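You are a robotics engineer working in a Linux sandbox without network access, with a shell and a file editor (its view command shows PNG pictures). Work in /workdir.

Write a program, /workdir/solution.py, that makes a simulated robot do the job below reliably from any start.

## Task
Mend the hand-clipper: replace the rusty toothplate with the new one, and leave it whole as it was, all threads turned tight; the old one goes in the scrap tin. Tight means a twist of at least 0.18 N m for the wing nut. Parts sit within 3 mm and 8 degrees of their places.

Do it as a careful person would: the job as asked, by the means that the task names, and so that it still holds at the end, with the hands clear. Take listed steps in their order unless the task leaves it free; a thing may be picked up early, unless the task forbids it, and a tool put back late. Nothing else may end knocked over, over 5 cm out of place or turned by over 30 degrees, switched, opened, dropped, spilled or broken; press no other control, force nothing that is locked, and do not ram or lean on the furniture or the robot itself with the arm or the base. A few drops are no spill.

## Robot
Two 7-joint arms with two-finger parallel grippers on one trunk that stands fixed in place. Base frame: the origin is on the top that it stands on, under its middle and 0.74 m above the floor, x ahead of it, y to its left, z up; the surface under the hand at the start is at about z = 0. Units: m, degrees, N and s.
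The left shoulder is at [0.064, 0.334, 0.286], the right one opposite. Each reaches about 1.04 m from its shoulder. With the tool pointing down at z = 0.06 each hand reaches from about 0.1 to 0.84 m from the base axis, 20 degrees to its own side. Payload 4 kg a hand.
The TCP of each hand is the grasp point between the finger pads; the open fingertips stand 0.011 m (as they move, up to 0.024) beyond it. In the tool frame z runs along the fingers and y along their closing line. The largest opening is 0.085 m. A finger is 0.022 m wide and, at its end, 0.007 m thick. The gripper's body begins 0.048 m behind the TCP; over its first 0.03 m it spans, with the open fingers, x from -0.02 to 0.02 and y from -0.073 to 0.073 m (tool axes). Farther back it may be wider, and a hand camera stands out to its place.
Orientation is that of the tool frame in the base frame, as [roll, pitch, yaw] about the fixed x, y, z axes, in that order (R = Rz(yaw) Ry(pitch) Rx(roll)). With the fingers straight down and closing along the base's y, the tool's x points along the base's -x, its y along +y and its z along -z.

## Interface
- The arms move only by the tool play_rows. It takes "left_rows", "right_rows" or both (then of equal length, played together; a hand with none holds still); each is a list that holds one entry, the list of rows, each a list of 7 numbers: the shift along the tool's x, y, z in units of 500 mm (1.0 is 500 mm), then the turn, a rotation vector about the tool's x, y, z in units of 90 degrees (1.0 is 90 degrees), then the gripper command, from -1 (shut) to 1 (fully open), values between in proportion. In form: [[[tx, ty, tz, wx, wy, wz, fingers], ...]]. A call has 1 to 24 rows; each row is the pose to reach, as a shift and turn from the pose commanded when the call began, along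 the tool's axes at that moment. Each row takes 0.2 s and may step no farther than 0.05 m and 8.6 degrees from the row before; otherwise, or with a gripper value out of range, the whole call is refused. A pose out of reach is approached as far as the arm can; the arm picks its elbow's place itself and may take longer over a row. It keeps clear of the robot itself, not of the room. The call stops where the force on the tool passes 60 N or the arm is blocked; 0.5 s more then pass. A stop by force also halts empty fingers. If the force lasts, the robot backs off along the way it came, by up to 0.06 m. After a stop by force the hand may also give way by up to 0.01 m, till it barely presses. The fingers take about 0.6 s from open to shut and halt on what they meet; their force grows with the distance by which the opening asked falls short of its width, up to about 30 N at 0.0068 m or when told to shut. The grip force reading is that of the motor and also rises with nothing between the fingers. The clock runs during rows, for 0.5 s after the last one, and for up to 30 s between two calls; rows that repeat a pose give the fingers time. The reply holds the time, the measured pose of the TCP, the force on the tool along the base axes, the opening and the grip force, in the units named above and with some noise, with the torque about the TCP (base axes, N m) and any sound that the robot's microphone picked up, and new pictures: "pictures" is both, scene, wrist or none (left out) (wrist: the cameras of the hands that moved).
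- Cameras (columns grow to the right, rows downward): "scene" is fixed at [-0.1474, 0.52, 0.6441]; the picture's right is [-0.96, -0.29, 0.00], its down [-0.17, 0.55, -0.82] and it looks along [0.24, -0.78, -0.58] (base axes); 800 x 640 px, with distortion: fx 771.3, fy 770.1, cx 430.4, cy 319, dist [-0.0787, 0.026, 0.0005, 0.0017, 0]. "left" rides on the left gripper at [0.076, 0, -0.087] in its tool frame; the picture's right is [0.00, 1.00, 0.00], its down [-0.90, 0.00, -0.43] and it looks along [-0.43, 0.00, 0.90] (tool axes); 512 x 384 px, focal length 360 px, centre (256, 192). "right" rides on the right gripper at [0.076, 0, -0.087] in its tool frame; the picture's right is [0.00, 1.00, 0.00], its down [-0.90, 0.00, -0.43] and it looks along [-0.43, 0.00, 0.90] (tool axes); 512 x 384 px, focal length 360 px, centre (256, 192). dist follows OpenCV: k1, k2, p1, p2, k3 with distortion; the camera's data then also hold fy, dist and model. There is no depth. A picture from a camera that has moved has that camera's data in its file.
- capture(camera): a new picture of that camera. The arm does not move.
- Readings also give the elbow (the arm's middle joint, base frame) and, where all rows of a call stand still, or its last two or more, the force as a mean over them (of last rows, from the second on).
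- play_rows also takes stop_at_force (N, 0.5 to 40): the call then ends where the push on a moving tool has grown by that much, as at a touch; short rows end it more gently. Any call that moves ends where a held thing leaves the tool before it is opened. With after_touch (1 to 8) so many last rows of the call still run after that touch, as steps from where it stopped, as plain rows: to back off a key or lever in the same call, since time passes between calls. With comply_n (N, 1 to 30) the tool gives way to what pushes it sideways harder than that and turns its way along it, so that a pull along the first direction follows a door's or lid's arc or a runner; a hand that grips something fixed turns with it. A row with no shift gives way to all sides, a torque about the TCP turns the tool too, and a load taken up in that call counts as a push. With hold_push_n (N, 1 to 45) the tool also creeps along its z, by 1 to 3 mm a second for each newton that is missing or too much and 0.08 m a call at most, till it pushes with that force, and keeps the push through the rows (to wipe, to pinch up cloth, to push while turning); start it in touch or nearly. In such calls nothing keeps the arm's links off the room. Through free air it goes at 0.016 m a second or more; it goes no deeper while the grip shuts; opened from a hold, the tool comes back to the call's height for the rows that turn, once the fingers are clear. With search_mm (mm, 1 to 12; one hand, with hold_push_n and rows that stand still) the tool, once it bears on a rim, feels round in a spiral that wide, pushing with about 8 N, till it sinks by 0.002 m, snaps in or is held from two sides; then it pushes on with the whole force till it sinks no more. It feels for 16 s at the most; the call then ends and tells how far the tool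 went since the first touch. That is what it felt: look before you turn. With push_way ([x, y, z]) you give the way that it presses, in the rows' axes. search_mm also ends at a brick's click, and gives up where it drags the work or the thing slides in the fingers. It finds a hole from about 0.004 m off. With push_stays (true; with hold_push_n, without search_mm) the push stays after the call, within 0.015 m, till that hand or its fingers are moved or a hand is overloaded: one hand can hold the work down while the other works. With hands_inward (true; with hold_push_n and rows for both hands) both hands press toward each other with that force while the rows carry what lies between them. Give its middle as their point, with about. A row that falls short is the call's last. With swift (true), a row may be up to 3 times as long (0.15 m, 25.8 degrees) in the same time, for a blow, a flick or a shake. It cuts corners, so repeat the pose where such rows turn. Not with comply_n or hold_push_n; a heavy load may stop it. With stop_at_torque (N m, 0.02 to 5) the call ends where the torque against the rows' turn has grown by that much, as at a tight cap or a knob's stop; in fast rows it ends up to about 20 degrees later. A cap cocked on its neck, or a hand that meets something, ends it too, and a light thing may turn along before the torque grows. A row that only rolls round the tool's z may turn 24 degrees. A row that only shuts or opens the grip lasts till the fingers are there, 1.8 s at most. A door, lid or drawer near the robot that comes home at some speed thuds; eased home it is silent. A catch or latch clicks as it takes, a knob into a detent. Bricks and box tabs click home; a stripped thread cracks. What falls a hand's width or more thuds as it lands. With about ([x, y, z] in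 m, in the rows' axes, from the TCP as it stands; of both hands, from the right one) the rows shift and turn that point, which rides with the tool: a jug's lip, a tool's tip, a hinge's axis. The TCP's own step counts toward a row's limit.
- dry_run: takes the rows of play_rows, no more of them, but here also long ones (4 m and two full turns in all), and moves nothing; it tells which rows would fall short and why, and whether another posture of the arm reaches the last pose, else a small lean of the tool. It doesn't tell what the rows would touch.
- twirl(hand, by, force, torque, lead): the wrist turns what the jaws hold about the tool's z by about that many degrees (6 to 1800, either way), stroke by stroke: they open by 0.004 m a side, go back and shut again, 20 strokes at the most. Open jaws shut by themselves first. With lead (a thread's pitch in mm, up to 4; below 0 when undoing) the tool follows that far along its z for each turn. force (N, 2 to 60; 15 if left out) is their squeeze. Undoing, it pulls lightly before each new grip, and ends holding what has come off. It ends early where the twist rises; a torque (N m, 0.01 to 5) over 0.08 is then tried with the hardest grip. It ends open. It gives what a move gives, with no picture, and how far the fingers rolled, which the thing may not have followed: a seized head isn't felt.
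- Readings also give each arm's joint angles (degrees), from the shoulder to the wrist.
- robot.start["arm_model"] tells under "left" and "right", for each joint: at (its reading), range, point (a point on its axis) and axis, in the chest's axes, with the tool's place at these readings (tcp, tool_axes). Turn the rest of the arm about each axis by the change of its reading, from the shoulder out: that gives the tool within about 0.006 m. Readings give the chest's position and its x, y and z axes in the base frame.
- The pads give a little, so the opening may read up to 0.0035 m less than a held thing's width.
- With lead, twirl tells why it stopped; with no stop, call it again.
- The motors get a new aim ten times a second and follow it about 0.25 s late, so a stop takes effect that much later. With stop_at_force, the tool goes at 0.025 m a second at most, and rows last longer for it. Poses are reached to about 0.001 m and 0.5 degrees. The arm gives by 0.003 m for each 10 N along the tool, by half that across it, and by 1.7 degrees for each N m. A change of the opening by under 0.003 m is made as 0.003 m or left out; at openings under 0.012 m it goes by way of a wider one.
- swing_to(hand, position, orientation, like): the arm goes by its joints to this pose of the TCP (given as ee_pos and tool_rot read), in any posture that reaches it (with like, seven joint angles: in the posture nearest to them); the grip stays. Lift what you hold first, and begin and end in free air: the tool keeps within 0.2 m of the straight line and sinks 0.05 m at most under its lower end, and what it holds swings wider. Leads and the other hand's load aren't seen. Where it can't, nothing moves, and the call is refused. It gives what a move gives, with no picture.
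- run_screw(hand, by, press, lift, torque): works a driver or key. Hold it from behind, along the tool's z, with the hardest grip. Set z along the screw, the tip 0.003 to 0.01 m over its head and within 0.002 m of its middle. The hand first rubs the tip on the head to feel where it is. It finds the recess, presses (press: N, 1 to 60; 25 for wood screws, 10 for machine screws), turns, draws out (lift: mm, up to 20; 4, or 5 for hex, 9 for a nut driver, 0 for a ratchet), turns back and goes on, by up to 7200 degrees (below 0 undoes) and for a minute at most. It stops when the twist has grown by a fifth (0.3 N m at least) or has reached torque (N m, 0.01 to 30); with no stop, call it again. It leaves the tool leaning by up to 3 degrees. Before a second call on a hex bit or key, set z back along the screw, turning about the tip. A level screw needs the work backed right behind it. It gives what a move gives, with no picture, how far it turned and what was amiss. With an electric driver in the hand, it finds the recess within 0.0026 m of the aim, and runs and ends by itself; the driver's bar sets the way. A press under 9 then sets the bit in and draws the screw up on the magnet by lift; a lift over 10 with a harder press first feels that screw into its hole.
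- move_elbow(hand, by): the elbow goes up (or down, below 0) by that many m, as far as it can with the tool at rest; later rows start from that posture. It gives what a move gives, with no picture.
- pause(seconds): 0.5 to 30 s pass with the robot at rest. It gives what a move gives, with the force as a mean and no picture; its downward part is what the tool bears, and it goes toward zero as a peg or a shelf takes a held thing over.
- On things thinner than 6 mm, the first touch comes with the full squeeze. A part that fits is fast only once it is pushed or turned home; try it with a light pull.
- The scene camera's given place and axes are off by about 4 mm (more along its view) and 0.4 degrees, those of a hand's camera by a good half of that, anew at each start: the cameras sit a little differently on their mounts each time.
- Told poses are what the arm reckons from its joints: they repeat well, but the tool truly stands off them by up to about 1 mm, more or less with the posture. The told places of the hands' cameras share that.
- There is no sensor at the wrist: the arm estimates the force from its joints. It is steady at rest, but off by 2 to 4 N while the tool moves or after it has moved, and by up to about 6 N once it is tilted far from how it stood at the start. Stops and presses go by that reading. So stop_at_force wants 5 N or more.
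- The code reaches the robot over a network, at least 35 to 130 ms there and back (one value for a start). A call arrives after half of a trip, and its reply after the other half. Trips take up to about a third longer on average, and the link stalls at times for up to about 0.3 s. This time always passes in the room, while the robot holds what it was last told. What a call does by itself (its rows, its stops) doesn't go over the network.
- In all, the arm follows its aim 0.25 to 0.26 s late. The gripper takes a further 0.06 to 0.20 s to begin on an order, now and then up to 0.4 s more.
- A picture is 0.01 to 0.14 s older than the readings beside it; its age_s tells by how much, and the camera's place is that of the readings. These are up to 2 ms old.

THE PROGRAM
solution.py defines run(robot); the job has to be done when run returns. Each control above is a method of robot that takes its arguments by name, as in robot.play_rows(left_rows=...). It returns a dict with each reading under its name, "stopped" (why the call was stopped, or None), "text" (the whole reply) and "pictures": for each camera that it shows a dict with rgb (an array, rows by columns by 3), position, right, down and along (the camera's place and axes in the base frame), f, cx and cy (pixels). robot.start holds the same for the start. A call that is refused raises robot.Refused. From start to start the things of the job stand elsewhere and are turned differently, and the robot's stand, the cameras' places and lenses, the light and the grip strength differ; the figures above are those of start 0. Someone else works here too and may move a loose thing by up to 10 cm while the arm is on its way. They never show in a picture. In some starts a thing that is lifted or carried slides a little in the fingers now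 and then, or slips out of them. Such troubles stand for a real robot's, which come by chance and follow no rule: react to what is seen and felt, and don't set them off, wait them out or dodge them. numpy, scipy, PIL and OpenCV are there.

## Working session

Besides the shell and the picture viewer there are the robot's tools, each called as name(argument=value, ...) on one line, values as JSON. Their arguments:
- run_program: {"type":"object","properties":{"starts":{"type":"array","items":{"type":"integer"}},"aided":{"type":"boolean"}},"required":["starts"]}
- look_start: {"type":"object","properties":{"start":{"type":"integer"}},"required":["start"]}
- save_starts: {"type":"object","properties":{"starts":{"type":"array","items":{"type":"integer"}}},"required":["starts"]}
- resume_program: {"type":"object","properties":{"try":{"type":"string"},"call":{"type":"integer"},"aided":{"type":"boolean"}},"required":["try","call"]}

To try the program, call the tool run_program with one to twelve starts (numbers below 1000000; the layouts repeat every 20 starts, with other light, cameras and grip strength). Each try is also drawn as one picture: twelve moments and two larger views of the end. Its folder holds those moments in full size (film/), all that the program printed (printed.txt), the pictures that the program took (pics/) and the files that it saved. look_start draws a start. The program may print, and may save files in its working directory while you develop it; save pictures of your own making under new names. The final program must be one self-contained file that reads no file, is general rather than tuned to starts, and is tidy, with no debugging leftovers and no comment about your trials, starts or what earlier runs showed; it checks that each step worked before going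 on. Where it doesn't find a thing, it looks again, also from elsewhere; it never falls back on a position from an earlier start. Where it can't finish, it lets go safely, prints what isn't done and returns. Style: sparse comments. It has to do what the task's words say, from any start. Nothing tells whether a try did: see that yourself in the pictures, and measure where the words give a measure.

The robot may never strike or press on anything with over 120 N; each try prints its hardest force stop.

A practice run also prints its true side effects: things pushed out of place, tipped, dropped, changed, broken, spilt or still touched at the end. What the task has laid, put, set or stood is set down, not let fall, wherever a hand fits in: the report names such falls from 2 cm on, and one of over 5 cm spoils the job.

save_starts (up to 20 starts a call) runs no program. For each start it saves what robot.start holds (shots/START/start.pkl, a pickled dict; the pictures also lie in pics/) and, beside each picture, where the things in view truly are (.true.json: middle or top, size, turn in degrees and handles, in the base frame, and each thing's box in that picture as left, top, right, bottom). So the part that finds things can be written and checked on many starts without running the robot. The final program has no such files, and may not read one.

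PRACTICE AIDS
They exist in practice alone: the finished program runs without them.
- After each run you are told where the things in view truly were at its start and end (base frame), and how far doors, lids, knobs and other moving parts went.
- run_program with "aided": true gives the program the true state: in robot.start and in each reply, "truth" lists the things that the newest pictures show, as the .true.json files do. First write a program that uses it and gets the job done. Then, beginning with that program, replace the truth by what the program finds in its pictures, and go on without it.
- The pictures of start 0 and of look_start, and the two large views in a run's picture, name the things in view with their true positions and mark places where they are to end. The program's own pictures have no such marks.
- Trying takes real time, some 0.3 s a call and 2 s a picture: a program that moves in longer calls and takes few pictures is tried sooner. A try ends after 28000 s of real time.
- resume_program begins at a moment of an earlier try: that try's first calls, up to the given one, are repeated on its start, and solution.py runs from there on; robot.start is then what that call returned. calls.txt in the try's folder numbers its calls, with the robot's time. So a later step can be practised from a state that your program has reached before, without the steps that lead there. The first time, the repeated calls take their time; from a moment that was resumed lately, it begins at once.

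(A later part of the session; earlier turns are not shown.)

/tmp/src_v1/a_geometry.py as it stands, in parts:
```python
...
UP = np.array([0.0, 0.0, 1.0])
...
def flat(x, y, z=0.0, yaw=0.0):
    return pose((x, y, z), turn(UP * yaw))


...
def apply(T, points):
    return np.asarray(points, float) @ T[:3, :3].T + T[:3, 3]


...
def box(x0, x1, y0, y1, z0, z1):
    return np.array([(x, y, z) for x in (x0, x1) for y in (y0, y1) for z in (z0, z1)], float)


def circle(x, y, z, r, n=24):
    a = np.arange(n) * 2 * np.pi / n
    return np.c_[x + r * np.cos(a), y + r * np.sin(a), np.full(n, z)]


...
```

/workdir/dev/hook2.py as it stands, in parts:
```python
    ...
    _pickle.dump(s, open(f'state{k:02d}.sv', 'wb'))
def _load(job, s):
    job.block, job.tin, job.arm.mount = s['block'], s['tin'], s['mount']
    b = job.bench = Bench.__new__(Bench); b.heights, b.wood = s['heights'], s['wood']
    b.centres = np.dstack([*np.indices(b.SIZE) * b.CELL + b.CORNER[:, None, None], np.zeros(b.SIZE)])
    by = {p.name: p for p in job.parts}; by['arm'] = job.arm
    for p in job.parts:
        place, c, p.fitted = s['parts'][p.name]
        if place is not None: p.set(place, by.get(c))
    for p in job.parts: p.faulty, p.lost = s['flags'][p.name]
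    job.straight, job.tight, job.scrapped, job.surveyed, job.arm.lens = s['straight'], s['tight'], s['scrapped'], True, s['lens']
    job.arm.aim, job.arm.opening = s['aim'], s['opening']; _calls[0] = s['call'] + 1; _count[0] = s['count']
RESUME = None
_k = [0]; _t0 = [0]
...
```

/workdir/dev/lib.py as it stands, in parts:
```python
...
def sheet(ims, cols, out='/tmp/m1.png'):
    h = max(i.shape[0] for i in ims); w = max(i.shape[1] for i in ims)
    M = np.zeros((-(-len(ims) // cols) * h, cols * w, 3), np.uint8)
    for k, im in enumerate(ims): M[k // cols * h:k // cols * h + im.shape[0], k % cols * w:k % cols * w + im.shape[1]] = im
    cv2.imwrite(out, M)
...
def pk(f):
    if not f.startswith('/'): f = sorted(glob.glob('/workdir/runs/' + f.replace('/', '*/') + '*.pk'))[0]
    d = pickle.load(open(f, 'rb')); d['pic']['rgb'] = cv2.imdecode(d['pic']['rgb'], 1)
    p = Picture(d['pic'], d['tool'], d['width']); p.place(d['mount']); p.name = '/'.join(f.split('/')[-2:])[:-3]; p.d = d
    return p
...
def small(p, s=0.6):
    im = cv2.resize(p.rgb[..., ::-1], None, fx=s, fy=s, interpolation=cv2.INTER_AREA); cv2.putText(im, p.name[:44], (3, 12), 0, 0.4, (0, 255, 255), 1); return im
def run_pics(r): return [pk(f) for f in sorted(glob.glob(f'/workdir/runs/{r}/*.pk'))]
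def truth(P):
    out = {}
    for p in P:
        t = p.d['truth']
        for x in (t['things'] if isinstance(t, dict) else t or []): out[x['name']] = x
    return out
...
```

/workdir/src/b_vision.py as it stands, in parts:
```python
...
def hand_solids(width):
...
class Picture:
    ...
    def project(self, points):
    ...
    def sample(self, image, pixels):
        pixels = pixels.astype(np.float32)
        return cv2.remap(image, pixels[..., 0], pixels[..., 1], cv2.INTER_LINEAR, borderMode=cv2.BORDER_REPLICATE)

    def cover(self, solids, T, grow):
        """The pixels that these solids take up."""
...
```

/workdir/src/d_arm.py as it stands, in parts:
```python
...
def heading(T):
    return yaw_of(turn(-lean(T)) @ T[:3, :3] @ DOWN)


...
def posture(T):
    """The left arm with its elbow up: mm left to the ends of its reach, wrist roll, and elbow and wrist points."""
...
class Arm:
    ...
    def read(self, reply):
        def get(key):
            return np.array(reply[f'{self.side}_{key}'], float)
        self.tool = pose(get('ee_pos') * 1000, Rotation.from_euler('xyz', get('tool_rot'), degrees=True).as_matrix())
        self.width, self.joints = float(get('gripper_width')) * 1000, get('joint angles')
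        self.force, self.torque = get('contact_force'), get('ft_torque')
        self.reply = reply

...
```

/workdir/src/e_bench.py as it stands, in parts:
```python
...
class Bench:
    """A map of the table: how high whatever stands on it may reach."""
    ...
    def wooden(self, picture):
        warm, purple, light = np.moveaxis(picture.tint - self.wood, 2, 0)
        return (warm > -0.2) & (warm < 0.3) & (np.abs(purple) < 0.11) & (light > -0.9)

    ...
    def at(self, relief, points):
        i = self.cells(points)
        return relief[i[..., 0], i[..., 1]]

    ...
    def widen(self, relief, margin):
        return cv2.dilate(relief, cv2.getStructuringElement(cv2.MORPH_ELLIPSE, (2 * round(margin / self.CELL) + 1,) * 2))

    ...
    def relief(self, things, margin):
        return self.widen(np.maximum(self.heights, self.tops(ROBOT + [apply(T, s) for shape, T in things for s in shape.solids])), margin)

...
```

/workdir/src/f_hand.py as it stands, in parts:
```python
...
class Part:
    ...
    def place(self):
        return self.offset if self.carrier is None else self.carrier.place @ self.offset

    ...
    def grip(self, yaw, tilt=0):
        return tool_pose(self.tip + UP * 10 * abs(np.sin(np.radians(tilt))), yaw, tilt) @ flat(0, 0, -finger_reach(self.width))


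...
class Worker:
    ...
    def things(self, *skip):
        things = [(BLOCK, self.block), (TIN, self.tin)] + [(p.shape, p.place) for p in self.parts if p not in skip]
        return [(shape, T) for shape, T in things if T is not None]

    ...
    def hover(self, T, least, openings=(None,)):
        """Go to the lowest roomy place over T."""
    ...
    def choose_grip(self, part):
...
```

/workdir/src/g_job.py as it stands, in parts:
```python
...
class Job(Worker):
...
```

View /tmp/m1.png

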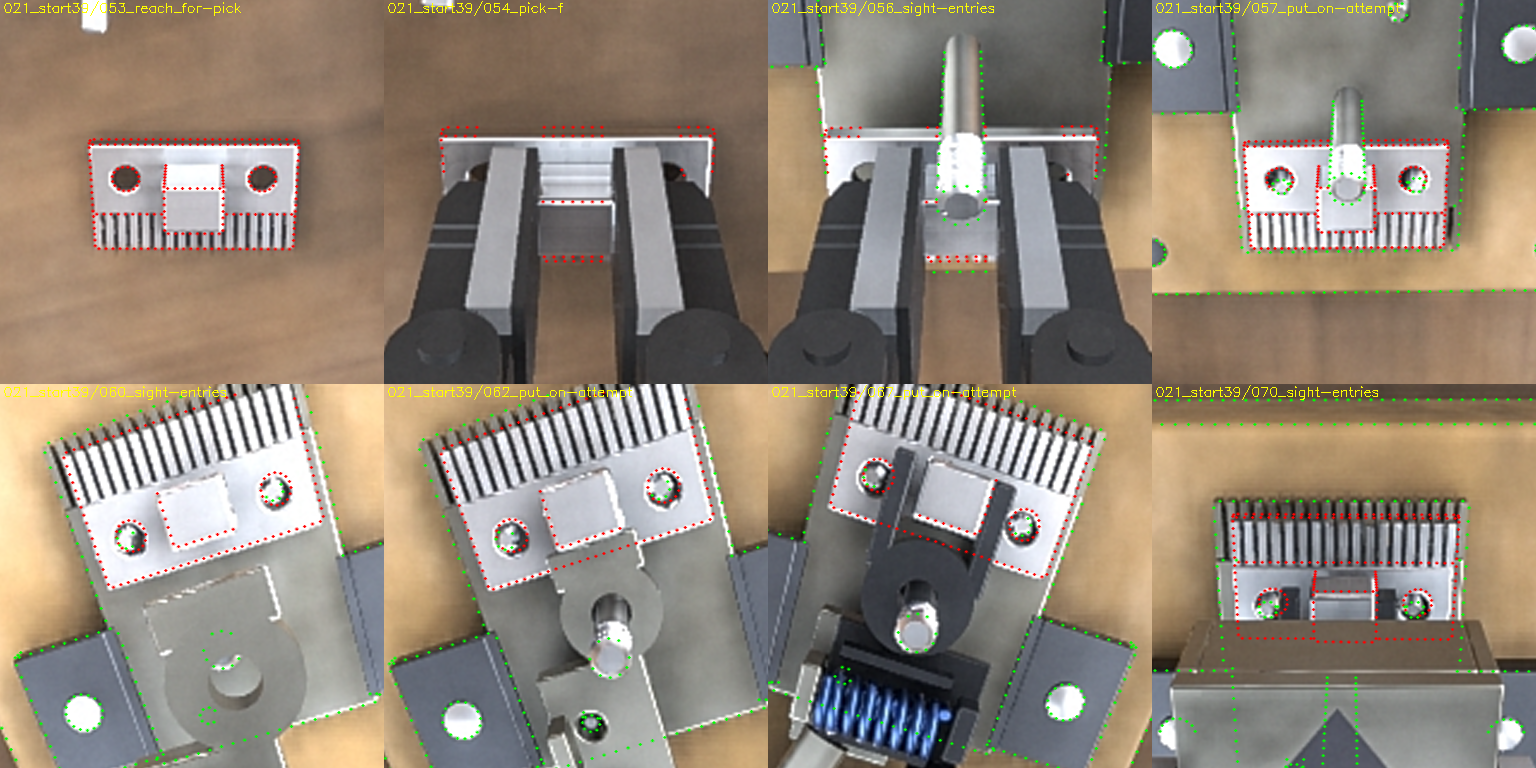

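```bash
cd /workdir; cat >> dev/lib.py <<'E'
class FakeRobot:
    class Refused(Exception): pass
def load(run, k):
    s = pickle.load(open(f'/workdir/runs/{run}/state{k:02d}.sv', 'rb'))
    r = FakeRobot(); r.start = dict(pictures={x: dict(position=[0, 0, 0], right=[1, 0, 0], down=[0, 1, 0], along=[0, 0, 1]) for x in ('left', 'right')})
    for x in ('left', 'right'):
        r.start.update({f'{x}_ee_pos': s['aim'][:3, 3] / 1000, f'{x}_tool_rot': Rotation.from_matrix(s['aim'][:3, :3]).as_euler('xyz', degrees=True), f'{x}_gripper_width': s['opening'] / 1000,
                        f'{x}_joint angles': [0] * 6 + [posture(s['aim'])[1]], f'{x}_contact_force': [0] * 3, f'{x}_ft_torque': [0] * 3})
    job = Job(r); src = open('/workdir/dev/hook2.py').read(); i = src.index('def _load'); g = dict(globals(), _calls=[0], _count=[0]); exec(src[i:src.index('RESUME = None')], g); g['_load'](job, s)
    job.path = []
    def play(poses, openings=None, **o):
        job.path += poses; job.arm.aim = job.arm.tool = poses[-1]
        if openings: job.arm.opening = job.arm.width = openings[-1]
    job.arm.play = play
    return job
def mapview(job, paths=(), s=3):
    h = job.bench.relief(job.things(), 0); im = cv2.applyColorMap(np.clip(h * 255 / 300, 0, 255).astype(np.uint8), cv2.COLORMAP_JET); im[h == 0] = 255
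    im = cv2.resize(im, None, fx=s, fy=s, interpolation=cv2.INTER_NEAREST)
    for pts in paths:
        for q in (pts[:, :2] - job.bench.CORNER) / 3 * s: cv2.circle(im, (int(q[1]), int(q[0])), 1, (0, 0, 0), -1)
    return im[::-1, ::-1].copy()
E
python - <<'E'
exec(open('/workdir/dev/lib.py').read())
job=load('021_start22',9); p=job.handle
job.hover(p.place@p.grip(*job.choose_grip(p)),45,(85,60,p.opening))
for T in job.path: print(T[:3,3],round(heading(T)),end=' | ')
im=mapview(job,[np.array([T[:3,3] for T in job.path]),np.array([apply(T,(97,0,-100)) for T in job.path])],2)
P=run_pics('021_start22')
sheet([im,cv2.resize(np.vstack([np.hstack([small(P[i],0.75) for i in r]) for r in ((0,4),(26,27))]),None,fx=1,fy=1)],2)
E
sed -n 165,172p runs/021_start22/calls.txt
```

```text
[432.52  15.33  97.61] -73 | [432.52  15.33 134.75] -73 | [432.52  15.33 171.88] -73 | [432.52  15.33 209.01] -73 | [432.52  15.33 246.14] -73 | [398.4    1.14 246.14] -73 | [364.29 -13.05 246.14] -73 | [330.18 -27.23 246.14] -73 | [296.07 -41.42 246.14] -73 | [261.95 -55.61 246.14] -73 | [227.84 -69.79 246.14] -73 | [193.73 -83.98 246.14] -73 | [159.61 -98.17 246.14] -73 | [ 125.5  -112.35  246.14] -73 | [ 125.5  -112.35  246.14] -80 | [ 125.5  -112.35  246.14] -87 | [ 125.5  -112.35  246.14] -93 | [ 125.5  -112.35  246.14] -100 | [ 125.5  -112.35  246.14] -107 | [ 125.5  -112.35  211.14] -107 | [ 125.5  -112.35  176.14] -107 | [ 125.5  -112.35  141.14] -107 | [ 125.5  -112.35  106.14] -107 | 165 308.7 s capture
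166 310.9 s move_elbow
167 313.4 s play_rows
168 315.8 s play_rows
169 317.4 s play_rows
170 318.8 s play_rows
171 318.9 s capture
172 320.6 s play_rows
```

View /tmp/m1.png

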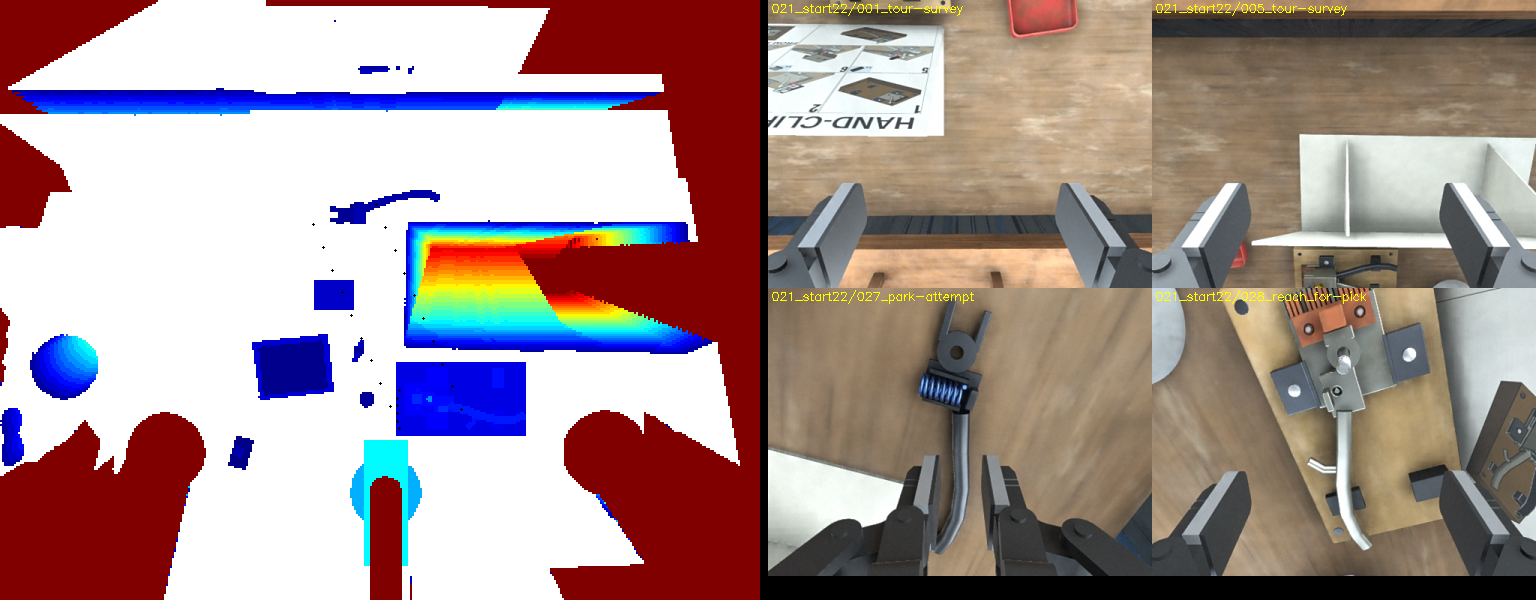

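```bash
cd /workdir; for r in 021_start30 021_start23 021_start29; do echo == $r; grep -n "SLID\|TROUBLE\|twist\|search\|False.*score\|touch.*11}\|11} touch\|5} touch at.* \(9[0-9]\|10[0-9]\)\.[0-9]\] goal" runs/$r/log.txt | cut -c1-170; grep "regard.*wing" runs/$r/log.txt| cut -c1-150;  done
```

```text
== 021_start30
4:   t60 search #11 new toothplate (40.0 139.2 -35.0 y-24.1 t0.0) w85.1 True  
66:   t330 spot #37 new toothplate (40.0 139.2 -35.0 y-24.1 t0.0) w85.1 False  score 0.01
67:   TROUBLE Trouble('the new toothplate is not where it was') call 201 at (45.1 151.5 75.9 y-116.9 t168.0) olution.py", line 741, in miss
70:   t337 search #38 new toothplate (93.7 181.3 -35.0 y-18.3 t0.0) w85.1 True  
148:      play {'stop_at_force': 5} touch at [139.7 -15.1 102.5] goal [139.61 -14.39  97.8 ] F [ 0.5 -1.4  0.3] tq [0.07 0.29 0.18] q7 -103.2 []
152:      twist 0.11 h 31 z 102.6 w 14.1
164:      play {'stop_at_torque': 0.45} touch at [140.2 -14.7  96.5] goal [140.05 -14.59  96.58] F [-0.1 -0.7  0.4] tq [-0.1  -0.13 -0.2 ] q7 -23.8 []
165:      twist 0.19 h 133 z 96.5 w 13.3
166:      twist 0.55 h 121 z 96.4 w 13.3
167:      twist 0.34 h 109 z 96.4 w 13.3
168:      twist 0.65 h 97 z 96.4 w 13.7
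      regard #14 wing nut still 0.17 slid 0.28 d [ 0.03  0.03 -1.42] [ 0.1   0.09 -0.02]  true-est [-0.5 -0.9  1.4] tilt 0
      regard #70 wing nut still 0.69 slid 0.70 d [ 0.04  0.   -0.16] [ 0.09 -0.35 -0.04]  true-est [-0.1 -0.1  0.8] tilt 0
      regard #71 wing nut still 0.70 slid 0.71 d [ 0.21 -0.01 -0.35] [ 0.03 -0.22 -0.09]  true-est [ 0.4  0.4 -0.1] tilt 0
== 021_start23
4:   t58 search #11 new toothplate (346.8 -100.3 -35.0 y-127.3 t0.0) w85.3 True  
116:   t485 spot #57 washer (186.8 -212.4 -62.0 y-0.1 t0.0) w85.3 False  score 0.01
117:   TROUBLE Trouble('the washer is not where it was') call 330 at (185.8 -212.8 70.8 y121.4 t179.6) olution.py", line 741, in miss
120:   t493 search #58 washer (106.6 -182.0 -62.0 y-165.8 t0.0) w85.3 True  
142:      play {'stop_at_force': 5} touch at [ 289.9 -215.   102.9] goal [ 290.29 -215.17   98.2 ] F [-0.4  0.1  0.3] tq [-0.02  0.03  0.1 ] q7 -43.5 []
146:      twist 0.03 h 1 z 102.5 w 14.0
158:      play {'stop_at_torque': 0.45} touch at [ 290.3 -215.2   97.7] goal [ 290.26 -215.18   96.61] F [ 0.1 -0.7 -0.3] tq [ 0.1   0.05 -0.08] q7 6.6 []
159:      twist 0.22 h 93 z 97.7 w 13.2
160:      twist 0.42 h 81 z 97.6 w 13.5
161:      twist 0.59 h 70 z 97.5 w 13.5
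      regard #14 wing nut still 0.11 slid 0.20 d [-0.07 -0.    3.03] [-0.    0.03  0.  ]  true-est [ 0.1 -0.1 -3.5] tilt 0
      regard #66 wing nut still 0.42 slid 0.45 d [ 0.15  0.05 -0.13] [ 0.13  0.79 -0.04]  true-est [ 0.7 -0.4  0.6] tilt 0
      regard #67 wing nut still 0.46 slid 0.48 d [0.12 0.03 0.28] [ 0.14 -0.09 -0.04]  true-est [ 0.8 -0.3  0.3] tilt 0
== 021_start29
4:   t64 search #11 new toothplate (93.4 -63.4 -35.0 y76.0 t0.0) w85.3 True  
18:      regard #14 wing nut still 0.37 slid 0.54 d [-0.26 -0.16 -0.36] [-0.31 -0.13  0.07] SLID true-est [-0.1 -0.9 -0.4] tilt 0
603:      play {'stop_at_force': 5} touch at [252.4 -53.  105.4] goal [251.98 -52.78  98.26] F [ 0.2  0.3 -0.3] tq [-0.28  0.24  0.05] q7 -98.6 []
607:      twist -0.05 h 44 z 103.2 w 14.1
620:      play {'stop_at_torque': 0.45} touch at [251.3 -52.9  96.8] goal [251.47 -52.76  96.76] F [ 0.4 -0.3 -1.5] tq [-0.12  0.28 -0.31] q7 -25.5 []
621:      twist 0.25 h 150 z 96.8 w 13.2
622:      twist 0.44 h 138 z 96.7 w 13.2
623:      twist 0.39 h 126 z 96.7 w 13.2
624:      twist 0.42 h 114 z 96.7 w 13.2
625:      twist 0.59 h 102 z 96.7 w 13.7
      regard #14 wing nut still 0.37 slid 0.54 d [-0.26 -0.16 -0.36] [-0.31 -0.13  0.07] SLID true-est [-0.1 -0.9 -0.4] tilt 0
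      regard #272 wing nut still 0.57 slid 0.57 d [-0.16 -0.02  0.21] [-0.07 -0.05  0.01]  true-est [ 0.1 -0.2 -0.2] tilt 2
      regard #273 wing nut still 0.63 slid 0.64 d [-0.2  -0.01  0.26] [-0.08  0.06 -0.01]  true-est [ 0.5 -0.5  0.3] tilt 2
```

```bash
cd /workdir; cat > /tmp/v.py <<'E'
exec(open('/workdir/dev/lib.py').read())
import os
out={}
for run in sorted(os.listdir('runs')):
    fs=sorted(glob.glob(f'runs/{run}/*.pk'))
    if len(fs)>=11 and 'tour' in fs[0] or len(fs)>=11 and '001' in fs[0]:
        print(run,[os.path.basename(f)[:14] for f in fs[:12:3]], len(fs))
E
python /tmp/v.py
```

```text
013_start5 ['001_tour-surve', '004_tour-surve', '007_tour-surve', '010_view-surve'] 51
017_start5 ['001_rep-run.pk', '004_rep-run.pk', '007_rep-run.pk', '010_rep-run.pk'] 21
018_start5 ['001_rep-run.pk', '004_rep-run.pk', '007_rep-run.pk', '010_rep-run.pk'] 15
019_start16 ['001_tour-surve', '004_tour-surve', '007_tour-surve', '010_view-surve'] 74
020_start20 ['001_tour-surve', '004_tour-surve', '007_tour-surve', '010_view-surve'] 107
021_start22 ['001_tour-surve', '004_tour-surve', '007_tour-surve', '010_view-surve'] 72
021_start23 ['001_tour-surve', '004_tour-surve', '007_tour-surve', '010_view-surve'] 71
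021_start29 ['001_tour-surve', '004_tour-surve', '007_tour-surve', '010_view-surve'] 276
021_start30 ['001_tour-surve', '004_tour-surve', '007_tour-surve', '010_view-surve'] 74
021_start39 ['001_tour-surve', '004_tour-surve', '007_tour-surve', '010_view-surve'] 77
```

```bash
cd /workdir; ls runs/012_start12 | head -20 | tr '\n' ' '; cat > /tmp/v.py <<'E'
exec(open('/workdir/dev/lib.py').read())
LEV=np.arange(0,300,10)
def vox(b,P):
    free=np.zeros((30,*b.SIZE),bool); seen=np.zeros((30,*b.SIZE),np.uint8)
    for picture in P:
        bare = cv2.morphologyEx(b.wooden(picture).astype(np.uint8), cv2.MORPH_OPEN, np.ones((5, 5), np.uint8))
        _, labels, stats, _ = cv2.connectedComponentsWithStats(bare)
        f = (bare > 0) & (stats[:, cv2.CC_STAT_AREA] > 0.06 * bare.size)[labels]
        im=(1+cv2.medianBlur(f.astype(np.uint8),5))*~picture.cover(hand_solids(picture.width), picture.tool, 2)
        im=cv2.copyMakeBorder(im[1:-1,1:-1],1,1,1,1,cv2.BORDER_CONSTANT)
        for k,z in enumerate(LEV):
            if z<picture.eye[2]-60:
                v=picture.sample(im,picture.project(b.centres+UP*z)); free[k]|=v==2; seen[k]+=(v==1)
    return free,seen
ims=[]
for run in sys.argv[1:]:
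    P=[pk(f) for f in sorted(glob.glob(f'runs/{run}/*.pk'))[:11]]; b=Bench(P); t=truth(P)['clipper leaflet']
    free,seen=vox(b,P); np.savez_compressed(f'/tmp/vox_{run}.npz',free=free,seen=seen,c=t['centre'],yaw=t['yaw'])
E
python /tmp/v.py 021_start22 021_start30 021_start39 021_start29 021_start23 020_start20 019_start16 013_start5
cat > /tmp/w.py <<'E'
exec(open('/workdir/dev/lib.py').read())
ims=[]
C=np.dstack([*np.indices(Bench.SIZE) * 3.0 + Bench.CORNER[:, None, None], np.zeros(Bench.SIZE)])
def col(h,T):
    im = cv2.applyColorMap(np.clip(h * 255 / 300, 0, 255).astype(np.uint8), cv2.COLORMAP_JET); im[h == 0] = 255
    q=((apply(T,box(-210,210,-96.5,96.5,0,0))[:,:2]-Bench.CORNER)/3)[:,::-1].astype(np.int32); cv2.polylines(im,[cv2.convexHull(q)],True,(0,0,0)); return im[::-1,::-1].copy()
for f in sorted(glob.glob('/tmp/vox_*.npz')):
    d=np.load(f); free,seen=d['free'],d['seen']; T=flat(*d['c'][:2]*1000,0,float(d['yaw']))
    under=~np.logical_or.accumulate(free,0); low=under.sum(0)*10.
    solid=(under|(seen>0)&~free)&(low>0)
    tall=solid.copy(); tall[:8]=False
    lab,n=ndimage.label(tall); keep=np.isin(lab,np.unique(lab[under&(lab>0)]))
    top=(30-np.argmax((keep|under)[::-1],0))*10.*(low>0)
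    ims+=[col(low,T),col(top,T)]
sheet(ims,4)
E
python /tmp/w.py
```

```text
001_run-module.pk 002_run-module.pk 003_run-module.pk 004_run-module.pk 005_run-module.pk 006_run-module.pk calls.txt film film.png pics printed.txt solution.py Traceback (most recent call last):
  File "/tmp/v.py", line 17, in <module>
    P=[pk(f) for f in sorted(glob.glob(f'runs/{run}/*.pk'))[:11]]; b=Bench(P); t=truth(P)['clipper leaflet']
       ~~^^^
  File "<string>", line 38, in pk
IndexError: list index out of range
Traceback (most recent call last):
  File "/tmp/w.py", line 15, in <module>
    sheet(ims,4)
    ~~~~~^^^^^^^
  File "<string>", line 32, in sheet
ValueError: max() iterable argument is empty
```

View /tmp/m1.png

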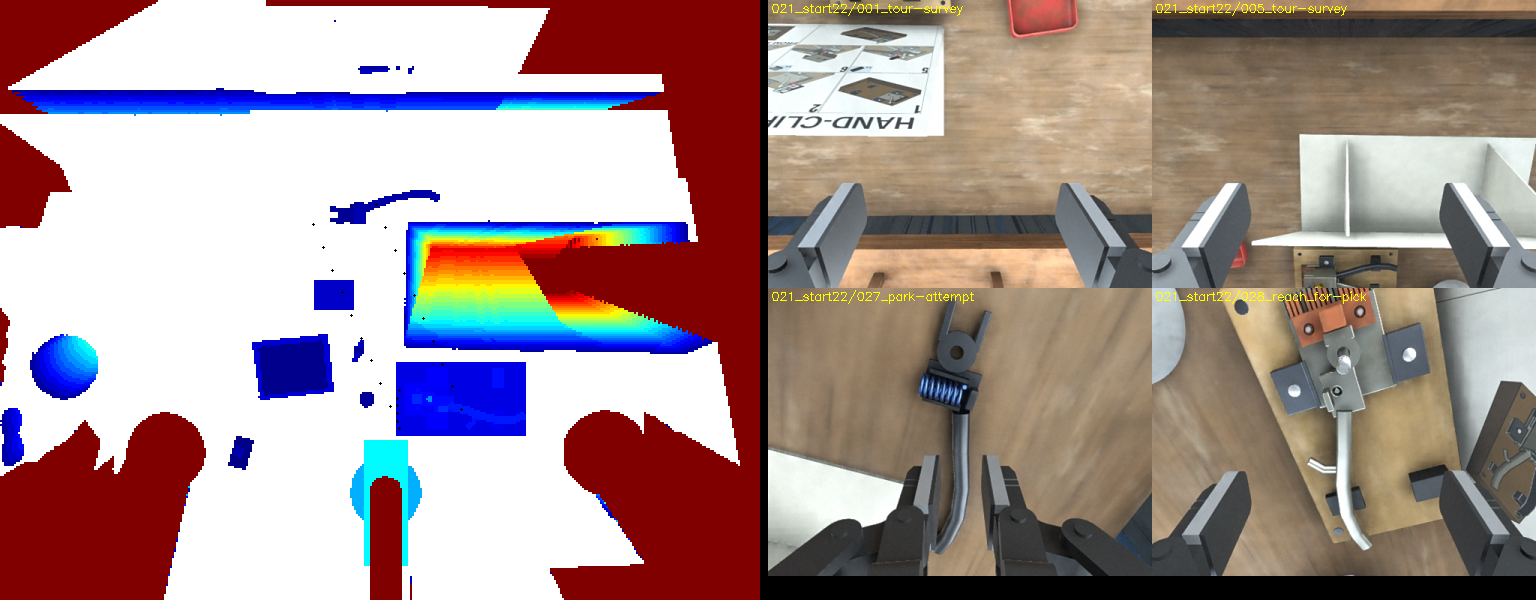

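```bash
cd /workdir; sed -i "s#f'runs/{run}#f'/workdir/runs/{run}#" /tmp/v.py; python /tmp/v.py 021_start22 021_start30 021_start39 021_start29 021_start23 020_start20 019_start16 013_start5 && python /tmp/w.py
```

```text
(no output)
```

View /tmp/m1.png

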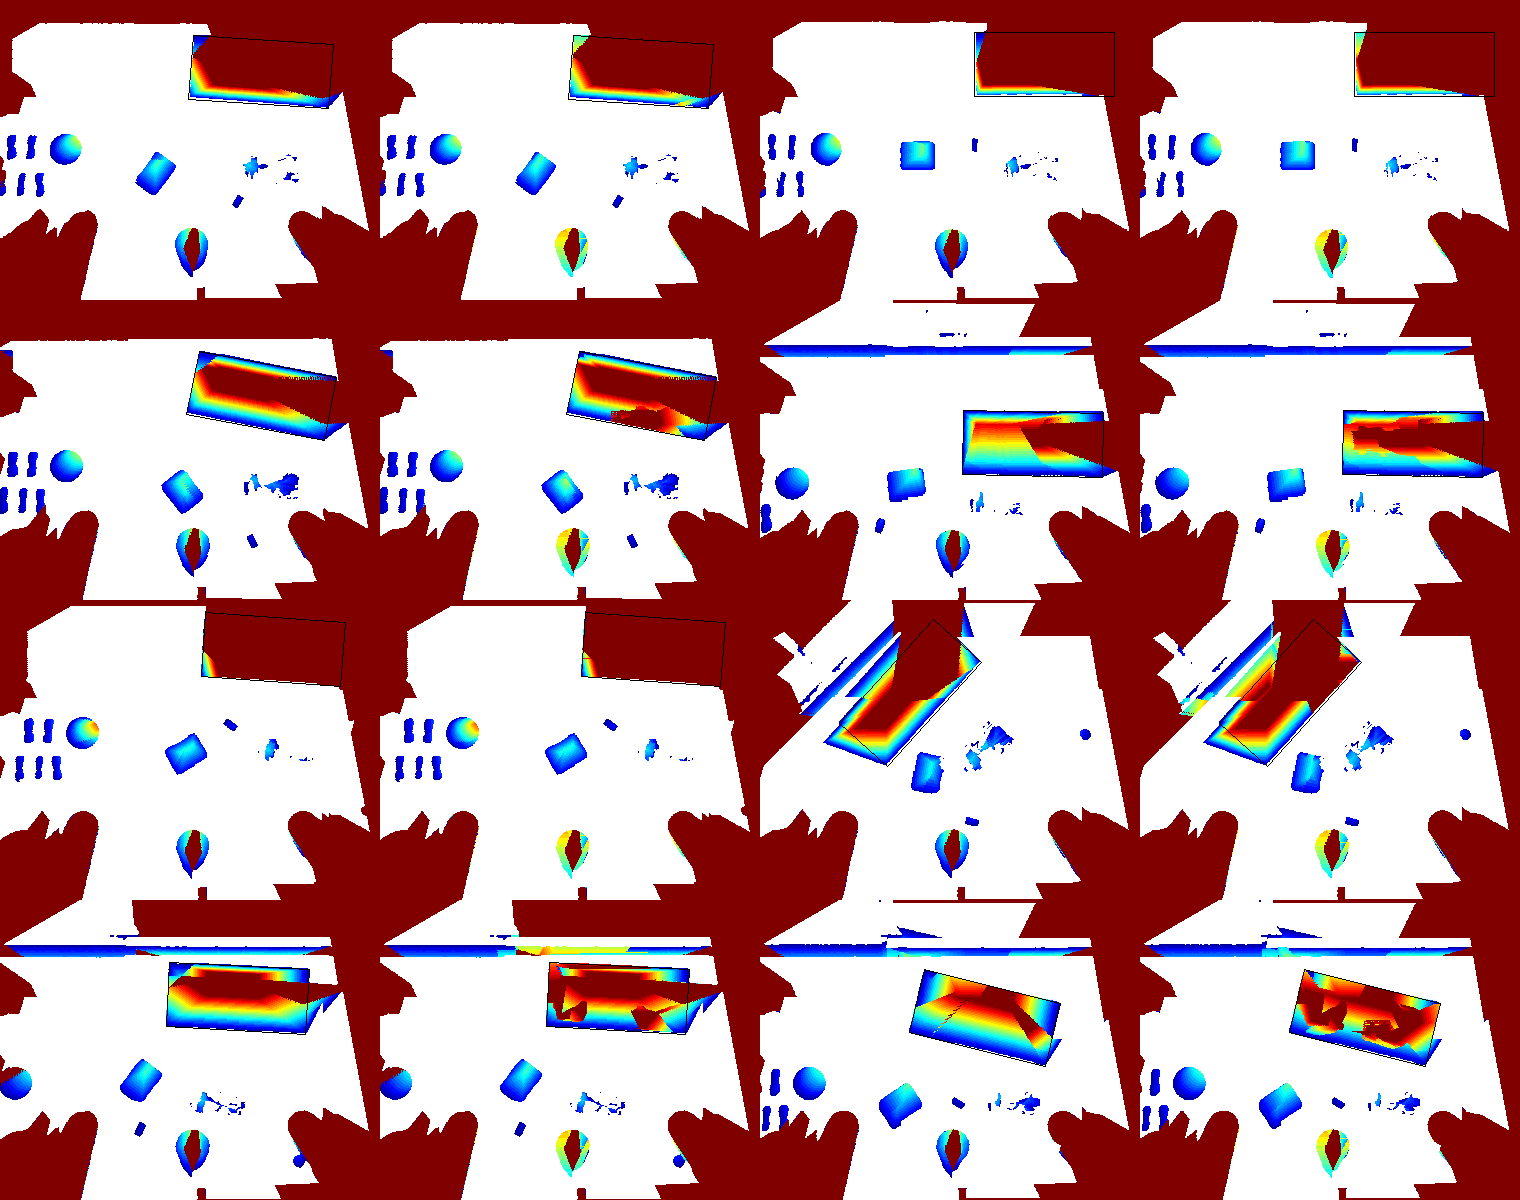

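```bash
cd /workdir; cat > /tmp/w.py <<'E'
exec(open('/workdir/dev/lib.py').read())
ims=[]
b=Bench.__new__(Bench)
def col(h,T):
    im = cv2.applyColorMap(np.clip(h * 255 / 300, 0, 255).astype(np.uint8), cv2.COLORMAP_JET); im[h == 0] = 255
    q=((apply(T,box(-210,210,-96.5,96.5,0,0))[:,:2]-Bench.CORNER)/3)[:,::-1].astype(np.int32); cv2.polylines(im,[cv2.convexHull(q)],True,(0,0,0)); return im[::-1,::-1].copy()
for f in sorted(glob.glob('/tmp/vox_*.npz')):
    d=np.load(f); free,seen=d['free'],d['seen']; T=flat(*d['c'][:2]*1000,0,float(d['yaw']))
    u,s=np.meshgrid(np.linspace(-209,209,100),np.linspace(0,1,40)); board=apply(T,np.c_[u.ravel(),-96.5+s.ravel()*140,s.ravel()*265])
    board=board[board[:,1]>-550]
    under=~np.logical_or.accumulate(free,0); low=(under.sum(0)*10.).astype(np.float32)
    res=[low]
    solid=(under|(seen>0)&~free)&(low>0)
    tall=solid.copy(); tall[:8]=False
    lab,n=ndimage.label(tall,np.ones((3,3,3))); keep=np.isin(lab,np.unique(lab[under&(lab>0)]))
    res.append(((30-np.argmax((keep|under)[::-1],0))*10.*(low>0)).astype(np.float32))
    lab,n=ndimage.label(low>0); big=np.isin(lab,np.unique(lab[low>200]))
    res.append(np.where(big,(30-np.argmax(solid[::-1],0))*10.,low).astype(np.float32))
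    res.append(np.where(big,(30-np.argmax(~free[::-1],0))*10.,low).astype(np.float32))
    print(f,[ (round((board[:,2]-b.at(b.widen(h,12),board)).max()), round(np.median(b.at(h,board)-board[:,2]))) for h in res])
    ims+=[col(res[2],T),col(res[3],T)]
sheet(ims,4)
E
python /tmp/w.py
```

```text
/tmp/vox_013_start5.npz [(-26, 103), (-26, 103), (-33, 105), (-33, 117)]
/tmp/vox_019_start16.npz [(155, 130), (75, 130), (75, 130), (-35, 138)]
/tmp/vox_020_start20.npz [(5, 69), (-13, 96), (-13, 100), (-13, 110)]
/tmp/vox_021_start22.npz [(175, 28), (-2, 55), (-2, 76), (-2, 96)]
/tmp/vox_021_start23.npz [(-35, 151), (-35, 151), (-35, 151), (-35, 157)]
/tmp/vox_021_start29.npz [(-12, 88), (-12, 102), (-12, 102), (-12, 103)]
/tmp/vox_021_start30.npz [(105, 50), (-14, 69), (-21, 73), (-21, 87)]
/tmp/vox_021_start39.npz [(228, 24), (5, 46), (5, 49), (-21, 58)]
```

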